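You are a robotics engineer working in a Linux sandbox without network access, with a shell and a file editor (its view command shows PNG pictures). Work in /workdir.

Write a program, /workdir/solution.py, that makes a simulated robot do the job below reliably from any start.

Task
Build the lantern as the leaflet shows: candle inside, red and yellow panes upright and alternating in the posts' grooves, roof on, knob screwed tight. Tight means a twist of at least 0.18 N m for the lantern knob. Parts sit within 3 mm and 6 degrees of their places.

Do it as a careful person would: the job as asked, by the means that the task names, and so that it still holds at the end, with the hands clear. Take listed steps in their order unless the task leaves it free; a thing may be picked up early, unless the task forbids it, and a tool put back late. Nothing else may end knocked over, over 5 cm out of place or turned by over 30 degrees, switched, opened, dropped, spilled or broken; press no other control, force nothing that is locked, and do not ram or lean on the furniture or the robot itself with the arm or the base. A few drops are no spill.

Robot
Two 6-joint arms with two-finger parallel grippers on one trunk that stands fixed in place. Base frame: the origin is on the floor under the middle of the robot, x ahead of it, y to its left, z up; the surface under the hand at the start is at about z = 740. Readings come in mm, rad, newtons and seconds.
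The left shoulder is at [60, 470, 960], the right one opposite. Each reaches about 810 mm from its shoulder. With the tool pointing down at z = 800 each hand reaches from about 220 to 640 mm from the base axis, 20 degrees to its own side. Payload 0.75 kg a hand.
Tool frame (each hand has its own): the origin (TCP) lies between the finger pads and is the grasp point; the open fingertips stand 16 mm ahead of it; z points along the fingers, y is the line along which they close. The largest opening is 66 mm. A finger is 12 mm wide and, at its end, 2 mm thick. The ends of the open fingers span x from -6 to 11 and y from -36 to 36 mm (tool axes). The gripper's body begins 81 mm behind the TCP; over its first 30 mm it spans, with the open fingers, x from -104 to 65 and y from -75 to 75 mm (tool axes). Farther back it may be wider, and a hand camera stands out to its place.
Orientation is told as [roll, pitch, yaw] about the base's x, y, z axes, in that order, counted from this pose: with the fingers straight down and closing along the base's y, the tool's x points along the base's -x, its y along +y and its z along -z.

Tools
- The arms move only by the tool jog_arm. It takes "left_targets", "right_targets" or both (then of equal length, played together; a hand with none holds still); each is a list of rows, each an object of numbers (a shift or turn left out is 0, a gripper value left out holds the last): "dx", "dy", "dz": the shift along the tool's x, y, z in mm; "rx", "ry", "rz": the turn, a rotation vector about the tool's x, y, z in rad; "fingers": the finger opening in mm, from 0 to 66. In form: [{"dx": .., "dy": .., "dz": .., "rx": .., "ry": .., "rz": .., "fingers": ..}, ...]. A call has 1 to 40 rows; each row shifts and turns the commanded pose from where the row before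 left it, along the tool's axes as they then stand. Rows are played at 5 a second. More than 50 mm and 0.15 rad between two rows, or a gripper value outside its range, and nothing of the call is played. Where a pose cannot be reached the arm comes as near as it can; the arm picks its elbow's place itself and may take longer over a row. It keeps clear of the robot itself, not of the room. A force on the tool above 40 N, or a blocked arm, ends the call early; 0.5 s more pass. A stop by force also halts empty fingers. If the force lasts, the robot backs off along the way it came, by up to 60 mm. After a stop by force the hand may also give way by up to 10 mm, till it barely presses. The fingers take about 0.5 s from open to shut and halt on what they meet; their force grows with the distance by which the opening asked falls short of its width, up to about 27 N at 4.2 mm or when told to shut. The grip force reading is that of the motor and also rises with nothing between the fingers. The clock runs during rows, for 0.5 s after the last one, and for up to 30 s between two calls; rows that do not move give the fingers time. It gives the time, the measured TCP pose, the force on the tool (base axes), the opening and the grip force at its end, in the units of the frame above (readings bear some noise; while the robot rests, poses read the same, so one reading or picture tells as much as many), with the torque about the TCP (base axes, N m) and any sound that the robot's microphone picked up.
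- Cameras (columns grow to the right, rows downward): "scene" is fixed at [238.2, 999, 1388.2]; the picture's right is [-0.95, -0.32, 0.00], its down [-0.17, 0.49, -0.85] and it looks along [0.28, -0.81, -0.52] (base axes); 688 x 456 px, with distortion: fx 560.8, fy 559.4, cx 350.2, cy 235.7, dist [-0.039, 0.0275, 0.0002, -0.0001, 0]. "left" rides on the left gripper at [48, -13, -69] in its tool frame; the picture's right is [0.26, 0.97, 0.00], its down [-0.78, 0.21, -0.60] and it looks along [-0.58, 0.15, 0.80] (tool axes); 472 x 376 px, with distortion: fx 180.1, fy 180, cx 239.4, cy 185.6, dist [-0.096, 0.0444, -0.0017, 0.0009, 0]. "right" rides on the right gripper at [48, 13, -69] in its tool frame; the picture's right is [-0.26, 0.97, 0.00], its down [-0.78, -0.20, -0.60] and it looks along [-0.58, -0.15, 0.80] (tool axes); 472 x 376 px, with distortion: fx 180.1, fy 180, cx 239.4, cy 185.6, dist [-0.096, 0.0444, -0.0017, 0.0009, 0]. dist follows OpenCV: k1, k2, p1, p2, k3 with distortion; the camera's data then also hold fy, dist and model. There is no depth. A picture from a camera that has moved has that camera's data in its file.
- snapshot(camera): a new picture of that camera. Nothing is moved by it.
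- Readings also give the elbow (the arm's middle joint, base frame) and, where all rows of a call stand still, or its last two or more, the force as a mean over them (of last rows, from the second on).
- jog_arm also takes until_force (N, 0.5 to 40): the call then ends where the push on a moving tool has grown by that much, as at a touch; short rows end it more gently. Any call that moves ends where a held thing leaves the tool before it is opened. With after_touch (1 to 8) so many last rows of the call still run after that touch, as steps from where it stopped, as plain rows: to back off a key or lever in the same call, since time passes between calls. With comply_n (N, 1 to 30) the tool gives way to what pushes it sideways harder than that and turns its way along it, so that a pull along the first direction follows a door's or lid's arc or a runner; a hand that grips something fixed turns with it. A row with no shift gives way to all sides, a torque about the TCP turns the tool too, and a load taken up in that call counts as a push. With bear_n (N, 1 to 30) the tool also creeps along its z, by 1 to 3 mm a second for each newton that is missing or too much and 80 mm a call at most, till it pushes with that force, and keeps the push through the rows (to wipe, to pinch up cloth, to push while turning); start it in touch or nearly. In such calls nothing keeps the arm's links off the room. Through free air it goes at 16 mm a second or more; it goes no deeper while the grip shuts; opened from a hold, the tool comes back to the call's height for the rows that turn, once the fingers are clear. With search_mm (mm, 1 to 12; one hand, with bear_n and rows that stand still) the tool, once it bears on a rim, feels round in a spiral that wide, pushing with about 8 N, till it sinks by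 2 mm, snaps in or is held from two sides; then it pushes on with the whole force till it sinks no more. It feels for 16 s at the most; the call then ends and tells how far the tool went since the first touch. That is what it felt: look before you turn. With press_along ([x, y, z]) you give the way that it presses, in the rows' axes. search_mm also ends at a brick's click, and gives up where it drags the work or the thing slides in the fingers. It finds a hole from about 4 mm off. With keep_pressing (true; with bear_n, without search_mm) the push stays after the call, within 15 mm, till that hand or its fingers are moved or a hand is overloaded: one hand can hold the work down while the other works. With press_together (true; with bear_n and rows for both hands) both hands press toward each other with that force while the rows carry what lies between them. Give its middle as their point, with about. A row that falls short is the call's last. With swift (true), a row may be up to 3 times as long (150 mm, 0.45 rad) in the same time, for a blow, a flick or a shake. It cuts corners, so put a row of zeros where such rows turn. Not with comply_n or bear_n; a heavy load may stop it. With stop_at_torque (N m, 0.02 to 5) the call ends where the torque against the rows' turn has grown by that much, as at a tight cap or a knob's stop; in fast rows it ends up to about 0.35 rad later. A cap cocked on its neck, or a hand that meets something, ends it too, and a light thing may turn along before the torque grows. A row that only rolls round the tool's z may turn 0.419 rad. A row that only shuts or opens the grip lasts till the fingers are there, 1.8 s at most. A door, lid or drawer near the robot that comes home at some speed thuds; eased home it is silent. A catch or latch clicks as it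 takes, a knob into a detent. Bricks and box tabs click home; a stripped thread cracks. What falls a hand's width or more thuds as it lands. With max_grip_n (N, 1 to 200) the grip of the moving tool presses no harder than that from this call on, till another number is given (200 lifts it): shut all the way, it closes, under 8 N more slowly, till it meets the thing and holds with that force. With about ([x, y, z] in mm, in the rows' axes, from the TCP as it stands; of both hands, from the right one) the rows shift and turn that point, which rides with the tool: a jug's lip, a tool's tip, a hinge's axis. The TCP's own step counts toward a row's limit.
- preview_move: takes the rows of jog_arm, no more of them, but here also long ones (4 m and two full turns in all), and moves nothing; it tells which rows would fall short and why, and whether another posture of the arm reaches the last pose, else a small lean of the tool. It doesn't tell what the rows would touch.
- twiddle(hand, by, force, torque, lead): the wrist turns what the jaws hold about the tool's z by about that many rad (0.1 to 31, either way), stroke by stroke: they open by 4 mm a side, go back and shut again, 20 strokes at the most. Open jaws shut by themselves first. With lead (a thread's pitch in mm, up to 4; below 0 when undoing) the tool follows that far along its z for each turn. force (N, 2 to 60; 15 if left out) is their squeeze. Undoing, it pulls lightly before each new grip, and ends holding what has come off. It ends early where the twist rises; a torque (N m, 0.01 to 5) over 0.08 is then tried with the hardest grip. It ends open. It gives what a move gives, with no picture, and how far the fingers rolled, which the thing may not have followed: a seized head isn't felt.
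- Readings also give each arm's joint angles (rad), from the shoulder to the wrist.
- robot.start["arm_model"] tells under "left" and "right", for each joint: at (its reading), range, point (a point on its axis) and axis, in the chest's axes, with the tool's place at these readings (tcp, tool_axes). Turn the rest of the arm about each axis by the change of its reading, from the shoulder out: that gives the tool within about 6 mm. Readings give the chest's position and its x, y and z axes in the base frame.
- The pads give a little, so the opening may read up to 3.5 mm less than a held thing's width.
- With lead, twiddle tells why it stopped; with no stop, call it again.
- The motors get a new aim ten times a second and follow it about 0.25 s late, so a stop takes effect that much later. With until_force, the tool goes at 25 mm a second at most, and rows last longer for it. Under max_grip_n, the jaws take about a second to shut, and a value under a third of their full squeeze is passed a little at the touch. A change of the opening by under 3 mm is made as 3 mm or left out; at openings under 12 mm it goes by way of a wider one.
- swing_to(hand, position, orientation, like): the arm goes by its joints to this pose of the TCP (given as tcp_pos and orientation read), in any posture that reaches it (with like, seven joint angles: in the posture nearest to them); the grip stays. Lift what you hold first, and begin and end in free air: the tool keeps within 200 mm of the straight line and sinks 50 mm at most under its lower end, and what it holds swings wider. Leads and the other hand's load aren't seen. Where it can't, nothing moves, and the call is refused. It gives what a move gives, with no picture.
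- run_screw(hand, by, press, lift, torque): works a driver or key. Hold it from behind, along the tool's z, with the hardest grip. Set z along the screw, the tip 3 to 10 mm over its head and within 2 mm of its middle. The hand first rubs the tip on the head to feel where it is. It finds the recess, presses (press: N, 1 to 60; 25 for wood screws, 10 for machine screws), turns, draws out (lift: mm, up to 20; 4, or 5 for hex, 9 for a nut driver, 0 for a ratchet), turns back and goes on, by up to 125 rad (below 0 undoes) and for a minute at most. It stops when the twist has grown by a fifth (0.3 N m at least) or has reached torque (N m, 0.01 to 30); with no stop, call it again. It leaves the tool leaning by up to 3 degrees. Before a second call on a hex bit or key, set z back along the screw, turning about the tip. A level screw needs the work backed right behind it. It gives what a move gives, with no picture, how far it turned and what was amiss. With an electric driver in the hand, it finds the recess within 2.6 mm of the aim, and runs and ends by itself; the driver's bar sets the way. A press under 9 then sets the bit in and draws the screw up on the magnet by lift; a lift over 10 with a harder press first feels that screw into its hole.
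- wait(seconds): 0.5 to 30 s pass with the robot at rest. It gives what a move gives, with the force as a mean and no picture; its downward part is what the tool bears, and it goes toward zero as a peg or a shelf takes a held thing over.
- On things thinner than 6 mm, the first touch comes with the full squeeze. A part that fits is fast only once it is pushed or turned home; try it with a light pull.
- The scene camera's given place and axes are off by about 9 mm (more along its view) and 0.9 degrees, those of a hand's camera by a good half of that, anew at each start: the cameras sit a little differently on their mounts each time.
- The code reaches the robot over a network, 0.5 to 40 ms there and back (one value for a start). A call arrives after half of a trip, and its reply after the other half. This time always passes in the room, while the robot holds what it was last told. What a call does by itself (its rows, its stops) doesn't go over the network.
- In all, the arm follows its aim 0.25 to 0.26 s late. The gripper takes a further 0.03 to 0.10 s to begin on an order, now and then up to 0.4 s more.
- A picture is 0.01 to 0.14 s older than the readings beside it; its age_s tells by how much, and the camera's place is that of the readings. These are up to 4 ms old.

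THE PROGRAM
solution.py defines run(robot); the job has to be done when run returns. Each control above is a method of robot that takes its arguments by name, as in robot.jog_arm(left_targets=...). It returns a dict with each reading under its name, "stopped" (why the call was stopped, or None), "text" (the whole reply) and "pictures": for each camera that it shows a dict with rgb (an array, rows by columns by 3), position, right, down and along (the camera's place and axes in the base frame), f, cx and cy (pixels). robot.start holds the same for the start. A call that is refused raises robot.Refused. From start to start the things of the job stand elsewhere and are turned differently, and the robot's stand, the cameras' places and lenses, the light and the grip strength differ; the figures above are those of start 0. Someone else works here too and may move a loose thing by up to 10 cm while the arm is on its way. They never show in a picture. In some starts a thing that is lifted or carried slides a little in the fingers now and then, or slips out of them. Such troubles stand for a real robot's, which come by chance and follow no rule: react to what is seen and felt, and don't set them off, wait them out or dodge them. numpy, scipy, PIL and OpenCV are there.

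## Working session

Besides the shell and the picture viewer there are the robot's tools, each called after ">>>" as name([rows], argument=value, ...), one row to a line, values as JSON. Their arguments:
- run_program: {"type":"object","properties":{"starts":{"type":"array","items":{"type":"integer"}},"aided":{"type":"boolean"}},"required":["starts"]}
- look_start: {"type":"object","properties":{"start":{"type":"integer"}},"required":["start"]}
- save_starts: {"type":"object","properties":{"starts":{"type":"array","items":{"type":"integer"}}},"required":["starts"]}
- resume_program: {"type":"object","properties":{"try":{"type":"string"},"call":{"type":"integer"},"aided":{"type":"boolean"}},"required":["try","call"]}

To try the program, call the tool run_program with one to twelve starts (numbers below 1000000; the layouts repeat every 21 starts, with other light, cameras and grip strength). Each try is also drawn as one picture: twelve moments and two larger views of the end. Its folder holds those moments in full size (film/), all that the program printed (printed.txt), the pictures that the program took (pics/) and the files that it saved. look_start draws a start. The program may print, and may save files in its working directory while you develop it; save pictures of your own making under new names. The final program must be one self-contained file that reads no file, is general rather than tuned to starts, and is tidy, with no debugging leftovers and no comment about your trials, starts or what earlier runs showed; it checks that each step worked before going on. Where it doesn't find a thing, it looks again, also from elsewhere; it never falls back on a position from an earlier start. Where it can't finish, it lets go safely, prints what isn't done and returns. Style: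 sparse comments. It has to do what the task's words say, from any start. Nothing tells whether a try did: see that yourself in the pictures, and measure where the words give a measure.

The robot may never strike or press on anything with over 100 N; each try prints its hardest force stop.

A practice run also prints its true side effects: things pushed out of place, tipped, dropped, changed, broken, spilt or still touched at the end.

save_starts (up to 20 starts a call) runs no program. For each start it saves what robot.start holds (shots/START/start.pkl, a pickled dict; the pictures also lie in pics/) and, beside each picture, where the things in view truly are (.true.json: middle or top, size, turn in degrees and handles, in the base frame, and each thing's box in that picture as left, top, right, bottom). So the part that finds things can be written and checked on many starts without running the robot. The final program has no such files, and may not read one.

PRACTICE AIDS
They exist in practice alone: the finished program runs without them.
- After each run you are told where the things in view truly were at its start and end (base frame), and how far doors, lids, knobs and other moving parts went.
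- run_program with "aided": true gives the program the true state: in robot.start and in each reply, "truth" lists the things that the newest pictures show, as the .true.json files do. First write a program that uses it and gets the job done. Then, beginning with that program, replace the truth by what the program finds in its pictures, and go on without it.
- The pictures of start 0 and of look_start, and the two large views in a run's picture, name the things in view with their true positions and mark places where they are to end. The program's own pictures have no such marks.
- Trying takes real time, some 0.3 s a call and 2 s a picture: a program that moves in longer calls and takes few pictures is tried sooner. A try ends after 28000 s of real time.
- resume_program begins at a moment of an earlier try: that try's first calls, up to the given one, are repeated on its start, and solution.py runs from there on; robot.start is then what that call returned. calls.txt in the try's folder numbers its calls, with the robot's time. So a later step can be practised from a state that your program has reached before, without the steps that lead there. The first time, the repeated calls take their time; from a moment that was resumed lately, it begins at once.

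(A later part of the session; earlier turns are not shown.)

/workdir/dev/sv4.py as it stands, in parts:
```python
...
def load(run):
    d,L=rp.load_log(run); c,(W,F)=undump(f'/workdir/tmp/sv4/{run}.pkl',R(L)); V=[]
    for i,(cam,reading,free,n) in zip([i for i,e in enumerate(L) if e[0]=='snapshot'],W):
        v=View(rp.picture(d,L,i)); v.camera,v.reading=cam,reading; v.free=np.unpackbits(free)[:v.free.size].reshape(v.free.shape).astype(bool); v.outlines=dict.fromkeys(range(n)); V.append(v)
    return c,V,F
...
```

View /tmp/ends075.png

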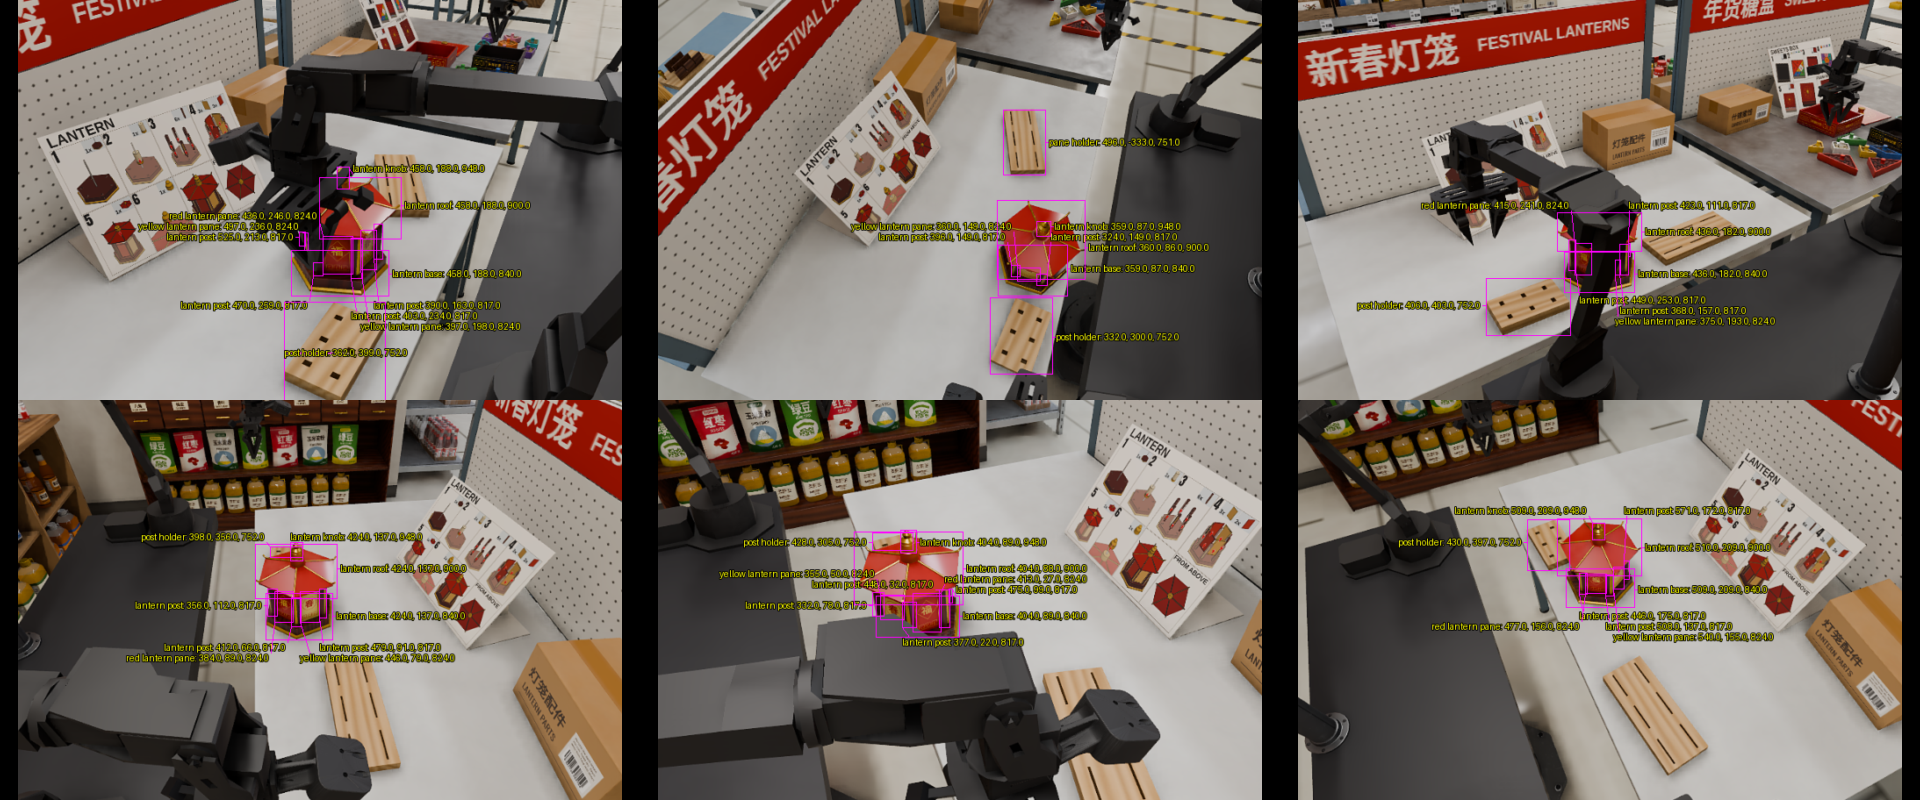

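```bash
cd /workdir; cat > /tmp/inside.py <<'E'
import glob,json,re,numpy as np,cv2
B={226:(463,220),227:(438,198),228:(411,185),229:(465,169),230:(470,132),231:(484,174),232:(458,188),233:(359,87),234:(436,182),235:(424,137),236:(404,89),237:(509,209)}
for s,b in B.items():
    d=glob.glob(f'runs/07[45]_start{s}')[0]
    F=sorted(glob.glob(d+'/pics/*.json'),key=lambda f:int(f.split('/')[-1].split('_')[0]))
    out=[]
    for f in F:
        n,c=f.split('/')[-1][:-5].split('_')[:2]
        if c=='scene' or 'true' in c: continue
        j=json.load(open(f)); p=np.array(j['position'])
        out.append(f"{n}{c[0]}:{np.hypot(*(p[:2]-b)):.0f}/{p[2]:.0f}")
    if s in (226,228,236): print(s,' '.join(out[-75:]))
E
python3 /tmp/inside.py
```

```text
226 239l:82/970 242r:641/804 244r:617/800 252r:294/1051 254l:135/1154 256l:150/1134 266l:98/1034 268l:64/1083 276l:65/989 280r:580/932 282r:561/918 289r:337/1042 291l:234/1014 293l:237/996 300l:109/1083 302l:88/1050 304l:87/1035 312l:96/949 315r:556/806 317r:531/800 324r:296/1047 327l:135/1147 329l:150/1128 337l:116/1061 339l:60/1071 347l:61/977 350r:530/804 352r:505/799 358r:296/1050 360l:137/1149 362l:153/1131 371l:190/992 373l:72/1077 375l:73/1063 383l:70/986 386r:470/806 388r:448/799 394r:275/977 398l:146/1069 400l:161/1048 407l:94/966 409l:65/1070 411l:66/1056 413l:65/1057 421l:66/975 424r:410/930 426r:391/919 433r:337/1043 435l:232/1018 437l:237/997 445l:93/1046 447l:102/1046 449l:104/1032 457l:114/954 461l:210/897 463l:213/875 472l:62/1058 481l:70/1013 485r:332/889 487r:341/862 492r:240/1118 494l:127/1098 496l:142/1077 502l:48/1046 503l:48/1046 509l:49/1052 515l:52/1056 524l:52/1015 532l:54/1016 541l:54/1015 549l:53/1016 557l:52/1011 567l:55/1012 575l:54/1010 585l:47/1017
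228 359l:101/1038 361l:102/1021 363l:103/1021 371l:119/944 374r:563/809 376r:537/803 383r:263/1049 386l:99/1165 388l:118/1147 399l:126/929 401l:88/1073 403l:88/1060 405l:88/1059 407l:89/1058 409l:88/1058 417l:83/981 420r:553/808 422r:530/802 429r:158/1053 432l:19/1166 434l:15/1149 445l:89/973 447l:50/1075 449l:51/1056 457l:47/981 460r:470/808 462r:446/804 471r:160/1052 473l:24/1164 476l:21/1147 487l:151/974 489l:85/1071 491l:84/1056 499l:84/984 504l:275/917 506l:274/889 518l:54/1074 521l:53/1062 524l:53/1060 533l:52/1025 537l:257/897 539l:259/875 550l:83/1016 552l:153/864 556l:180/864 558l:184/840 567l:156/837 572l:147/838 575l:235/892 577l:228/865 582l:50/1124 586r:201/1121 588r:180/1102 596r:394/1067 598l:139/1043 600l:165/1045 613r:285/1026 615l:98/1096 617l:109/1093 624l:57/1047 625l:57/1046 627l:59/1038 629l:59/1035 631l:57/1037 633l:58/1036 640l:49/1056 646l:43/1073 656l:47/1023 667l:48/1021 677l:49/1022 685l:49/1020 694l:50/1018 702l:50/1020 712l:49/1016 723l:54/1016
236 345r:111/943 348r:413/917 350r:401/896 358r:175/1007 360r:93/1028 367r:104/933 371r:61/1047 373l:108/1147 375l:92/1126 381l:80/1124 383r:106/1088 385r:88/1066 393r:169/980 395r:96/1032 403r:114/932 408l:22/1046 413r:608/798 415r:585/794 421r:171/1044 423l:58/1155 425l:65/1135 433l:72/947 435l:54/1082 437l:54/1066 439l:54/1070 441l:55/1071 449l:51/986 453r:521/926 455r:502/913 464r:208/1033 466l:84/1011 468l:89/993 481l:159/1110 483l:100/1049 491l:108/954 494r:449/926 496r:432/911 503r:208/1032 505l:82/1015 507l:87/993 515l:99/1108 517l:91/1050 519l:91/1032 527l:102/954 531l:336/898 533l:338/874 540l:65/1064 543l:63/1048 546l:62/1050 549l:62/1047 552l:62/1048 561l:70/1019 565r:152/884 567r:145/858 574r:222/865 578r:225/870 581r:249/892 583r:247/869 589r:145/1017 591l:56/1063 593l:60/1038 600l:50/1048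 601l:50/1048 603l:49/1032 605l:49/1034 612l:50/1060 618l:48/1066 626l:47/1021 635l:49/1022 646l:48/1022 653l:47/1019 662l:48/1019 671l:48/1018 681l:47/1018 691l:55/1026
```

```bash
cd /workdir; cat > /tmp/inside.py <<'E'
import glob,json,numpy as np,cv2
B={226:(463,220),227:(438,198),228:(411,185),229:(465,169),230:(470,132),231:(484,174),232:(458,188),233:(359,87),234:(436,182),235:(424,137),236:(404,89),237:(509,209)}
T=[]
for s,b in B.items():
    d=glob.glob(f'runs/07[45]_start{s}')[0]
    F=sorted([f for f in glob.glob(d+'/pics/*.json') if 'true' not in f and 'scene' not in f],key=lambda f:int(f.split('/')[-1].split('_')[0]))
    P=np.array([json.load(open(f))['position'] for f in F]); D=np.hypot(*(P[:,:2]-b).T)
    k=[i for i in range(len(F)-2) if D[i]<135 and 925<P[i,2]<1000 and D[i+1]>150 and 'left' in F[i+1] and P[i+2,2]<900 and i>.6*len(F)]
    print(s,[F[i].split('/')[-1] for i in k])
    im=cv2.imread(F[k[0]][:-4]+'png')
    cv2.putText(im,f'{s} {F[k[0]].split("/")[-1][:-5]}',(5,18),0,.6,(0,255,0),2); T.append(im)
cv2.imwrite('/tmp/inside.png',np.vstack([np.hstack(T[i:i+4]) for i in (0,4,8)]))
def sheet(s,names,out):
    d=glob.glob(f'runs/07[45]_start{s}')[0]; T=[]
    for n in names:
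        im=cv2.imread(f'{d}/pics/{n[:-1]}_{"left" if n[-1]=="l" else "right"}.png'); cv2.putText(im,f'{s} {n}',(5,18),0,.6,(0,255,0),2); T.append(im)
    return T
T=sheet(228,'539l 550l 552l 558l 567l 572l 577l 582l'.split(),0)+sheet(236,'567r 574r 578r 583r'.split(),0)
cv2.imwrite('/tmp/knobs.png',np.vstack([np.hstack(T[i:i+4]) for i in (0,4,8)]))
E
python3 /tmp/inside.py
```

```text
226 ['457_left.json']
227 []Traceback (most recent call last):
  File "/tmp/inside.py", line 10, in <module>
    im=cv2.imread(F[k[0]][:-4]+'png')
                    ~^^^
IndexError: list index out of range
```

View /tmp/inside.png

```text
The path /tmp/inside.png does not exist. Please provide a valid path.
```

View /tmp/knobs.png

```text
The path /tmp/knobs.png does not exist. Please provide a valid path.
```

```bash
cd /workdir; sed -i "s/k=\[i for i in range(len(F)-2) if .*/k=[i for i in range(len(F)-2) if D[i]<135 and 925<P[i,2]<1070 and D[i+1]>135 and 'left' in F[i+1] and 860<P[i+2,2]<900 and i>.6*len(F)] or [len(F)-1]/" /tmp/inside.py; python3 /tmp/inside.py
```

```text
226 ['457_left.json']
227 ['427_left.json']
228 ['499_left.json', '533_left.json', '550_left.json']
229 ['370_left.json', '475_left.json']
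230 ['482_left.json']
231 ['433_left.json']
232 ['452_left.json']
233 ['431_left.json']
234 ['417_left.json']
235 ['472_left.json']
236 ['527_left.json']
237 ['593_left.json']
```

View /tmp/inside.png

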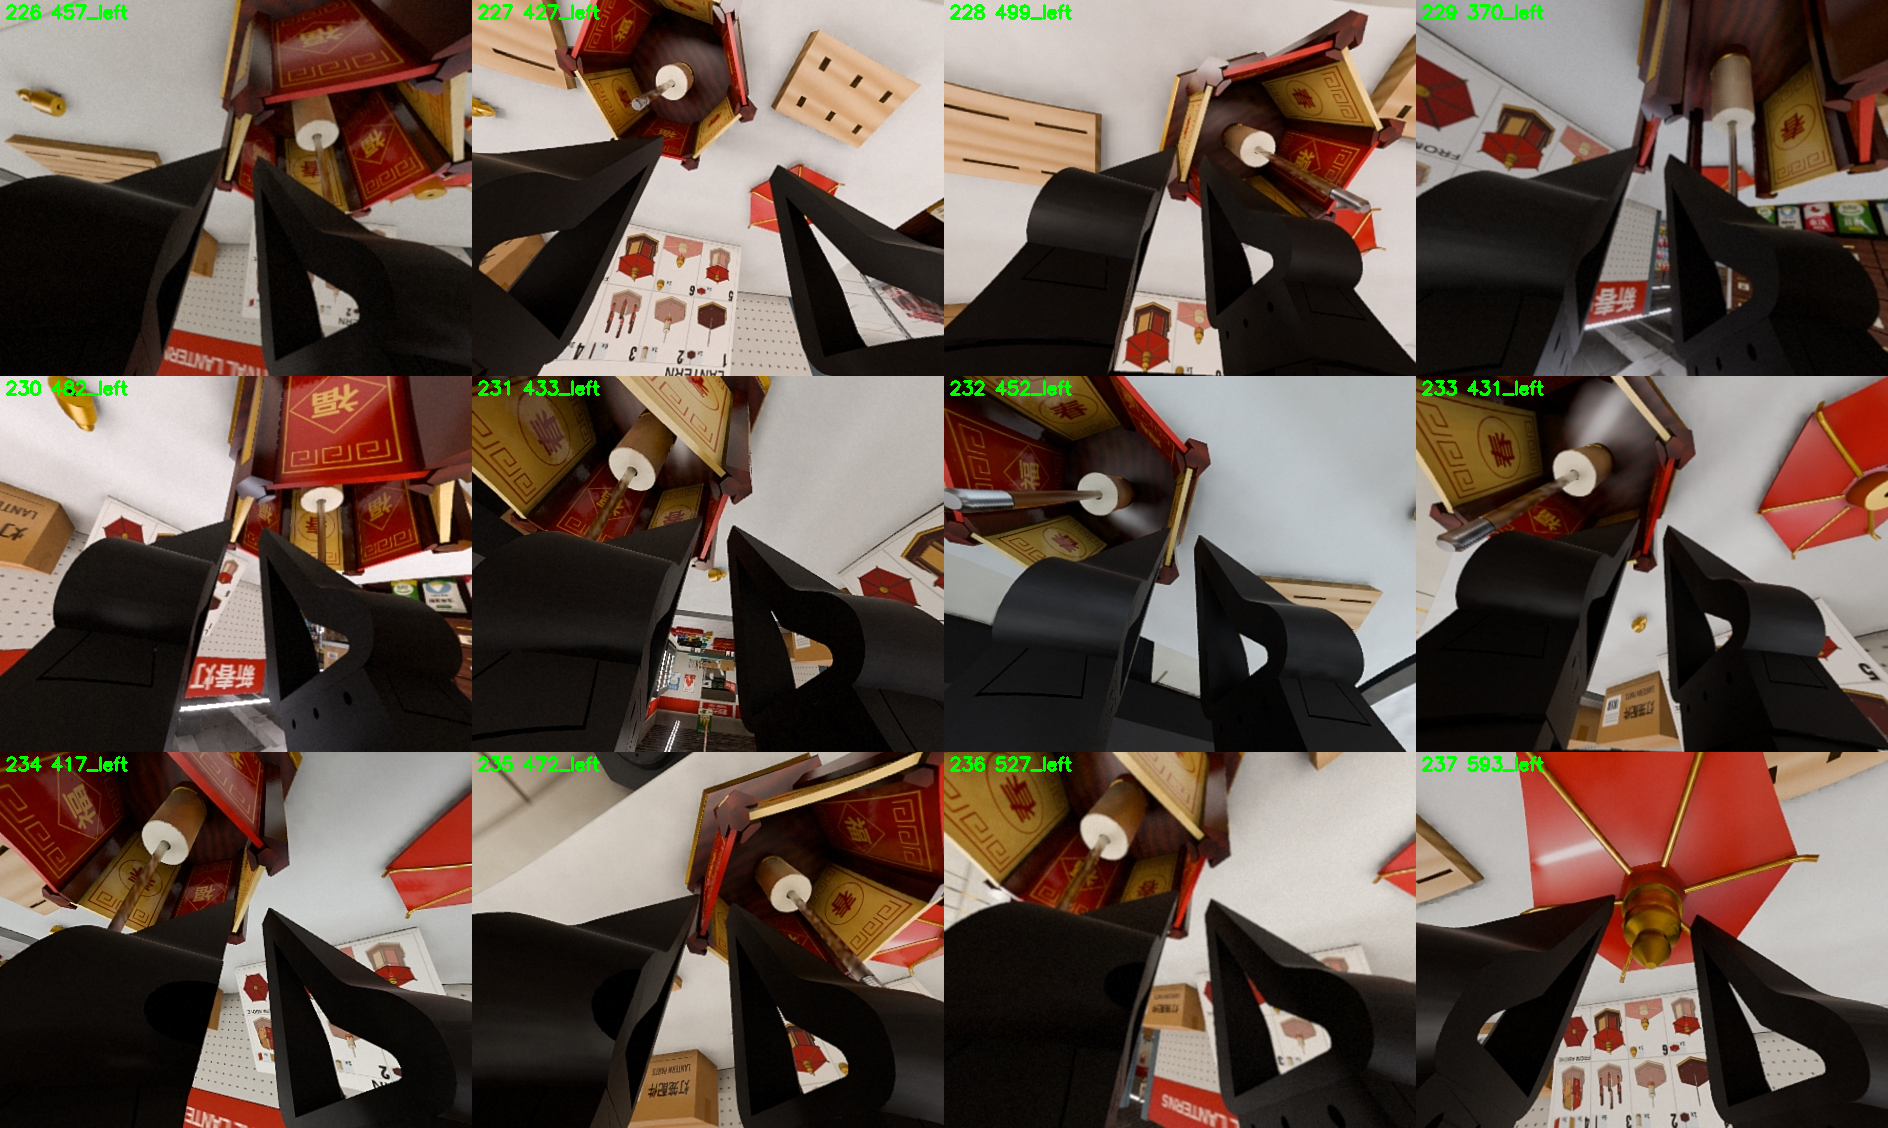

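View /tmp/knobs.png

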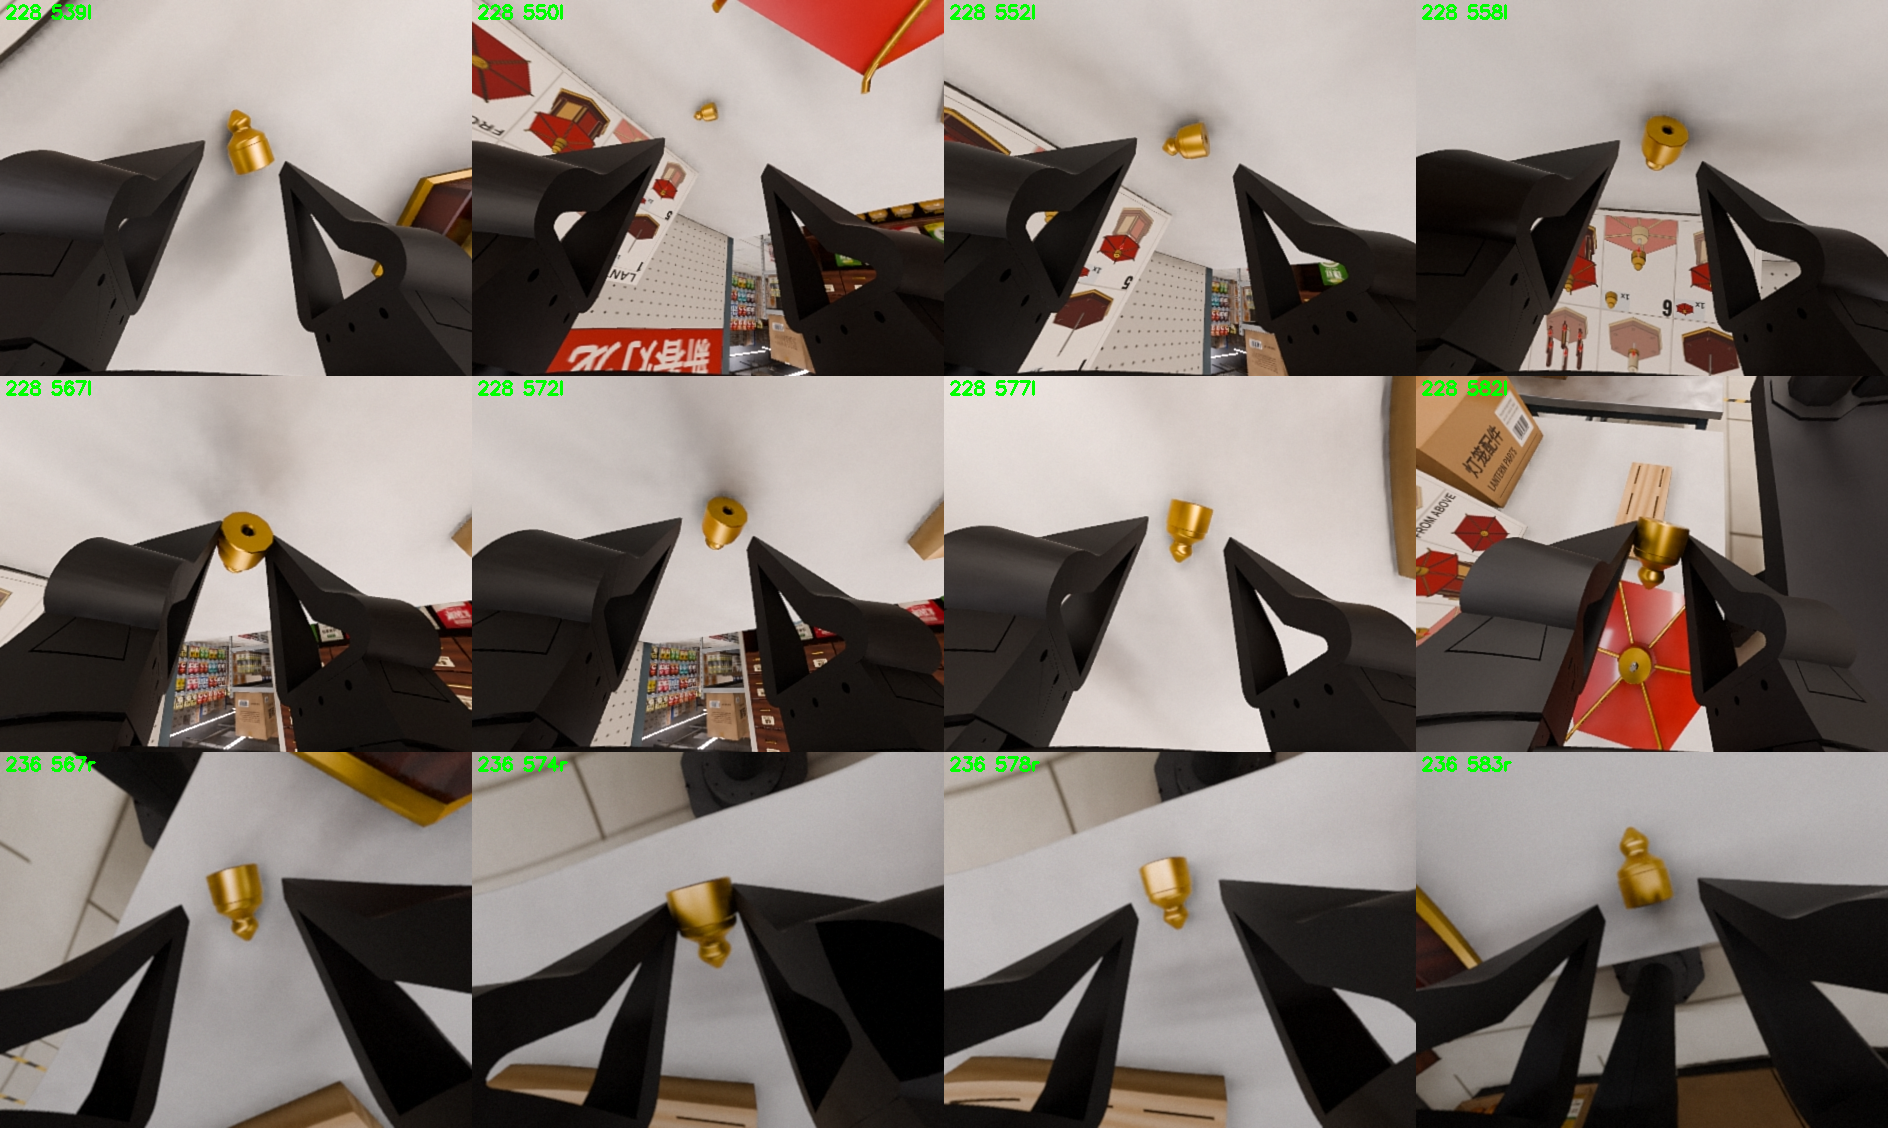

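```bash
cd /workdir; grep -n "robot.wait" solution.py; for d in runs/07[45]_start2*; do echo "$d: $(grep wait $d/calls.txt | tr '\n' ';')"; done; python3 - <<'E'
import glob,json,numpy as np
for s,b,lo,hi in ((229,(465,169),340,500),(237,(509,209),400,520)):
    d=glob.glob(f'runs/07[45]_start{s}')[0]
    F=sorted(glob.glob(d+'/pics/*.json'),key=lambda f:int(f.split('/')[-1].split('_')[0])); out=[]
    for f in F:
        n,c=f.split('/')[-1][:-5].split('_')[:2]
        if not lo<=int(n)<=hi: continue
        p=np.array(json.load(open(f))['position'])
        out.append(f"{n}{c[0]}"+('' if c=='scene' else f":{np.hypot(*(p[:2]-b)):.0f}/{p[2]:.0f}"))
    print(s,' '.join(out))
E
ls runs/074_start228/pics | grep png | awk -F_ '$1>=533 && $1<=556' | tr '\n' ' '
```

```text
2547:        reply = self.robot.wait(seconds=1)
runs/074_start226: 
runs/074_start227: 392 780.8 s wait;
runs/074_start228: 511 1004.1 s wait;571 1170.7 s wait;
runs/074_start229: 
runs/074_start230: 
runs/074_start231: 
runs/075_start232: 40 118.0 s wait;
runs/075_start233: 
runs/075_start234: 36 102.0 s wait;
runs/075_start235: 
runs/075_start236: 335 649.6 s wait;370 713.1 s wait;
runs/075_start237: 386 739.1 s wait;
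229 340l:76/983 341s 343l:190/921 345l:201/898 351s 352l:85/1007 354l:112/1032 356l:112/1016 358l:112/1016 360l:112/1016 362l:112/1019 370l:128/939 371s 373l:167/920 375l:176/896 382s 383l:120/968 385l:99/1028 387l:98/1012 395l:115/941 396s 398r:518/801 400r:491/796 406r:268/1045 408l:133/1154 411l:135/1126 417s 418l:119/969 420l:65/1069 422l:65/1056 424l:65/1054 426l:64/1057 428l:65/1056 436l:63/972 437s 440r:478/936 442r:457/925 450r:305/1122 453l:235/1095 455l:235/1075 462s 463l:59/948 465l:103/1049 467l:103/1033 475l:111/949 476s 480l:328/898 482l:329/874 489s 490l:68/1062 492s 493l:64/1049
237 400l:231/1062 408s 409l:80/1034 411l:108/1038 419l:123/935 423l:63/1050 426s 428r:439/936 430r:415/924 436r:340/1049 439l:239/1013 441l:241/994 451s 452l:61/946 454l:94/1044 456l:96/1029 464l:104/954 465s 468l:255/874 470l:262/850 476s 477l:76/1043 479s 480l:77/1032 489l:91/994 490s 493r:241/884 495r:240/859 501r:264/1030 503l:210/1060 505l:214/1036 513l:47/1050 514l:47/1049 520l:49/1054
533_left.png 534_scene.png 537_left.png 539_left.png 550_left.png 552_left.png 554_scene.png 556_left.png 
```

```bash
cd /workdir; cat > /tmp/rec.py <<'E'
import glob,numpy as np,cv2
def pics(s):
    d=glob.glob(f'runs/07[45]_start{s}')[0]
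    return d,sorted(glob.glob(d+'/pics/*.png'),key=lambda f:int(f.split('/')[-1].split('_')[0]))
def tile(s,f):
    im=cv2.resize(cv2.imread(f),(380,290)); cv2.putText(im,f'{s} {f.split("/")[-1][:-4]}',(5,18),0,.6,(0,255,0),2); return im
def around(s,call):
    d,F=pics(s); F=[f for f in F if not f.split('/')[-1].startswith('000')]
    n=sum('snapshot' in l for l in open(d+'/calls.txt') if l.split()[0].isdigit() and int(l.split()[0])<call)
    return np.hstack([tile(s,f) for f in F[n-3:n+2]])
cv2.imwrite('/tmp/rec1.png',np.vstack([around(*a) for a in ((227,392),(228,511),(232,40),(234,36))]))
last=[tile(s,f) for s,ns in ((229,('467_left','475_left')),(237,('423_left','456_left','464_left'))) for f in pics(s)[1] if f.split('/')[-1][:-4] in ns]
cv2.imwrite('/tmp/rec2.png',np.vstack([around(*a) for a in ((228,571),(236,335),(236,370),(237,386))]+[np.hstack(last)]))
E
python3 /tmp/rec.py
```

```text
(no output)
```

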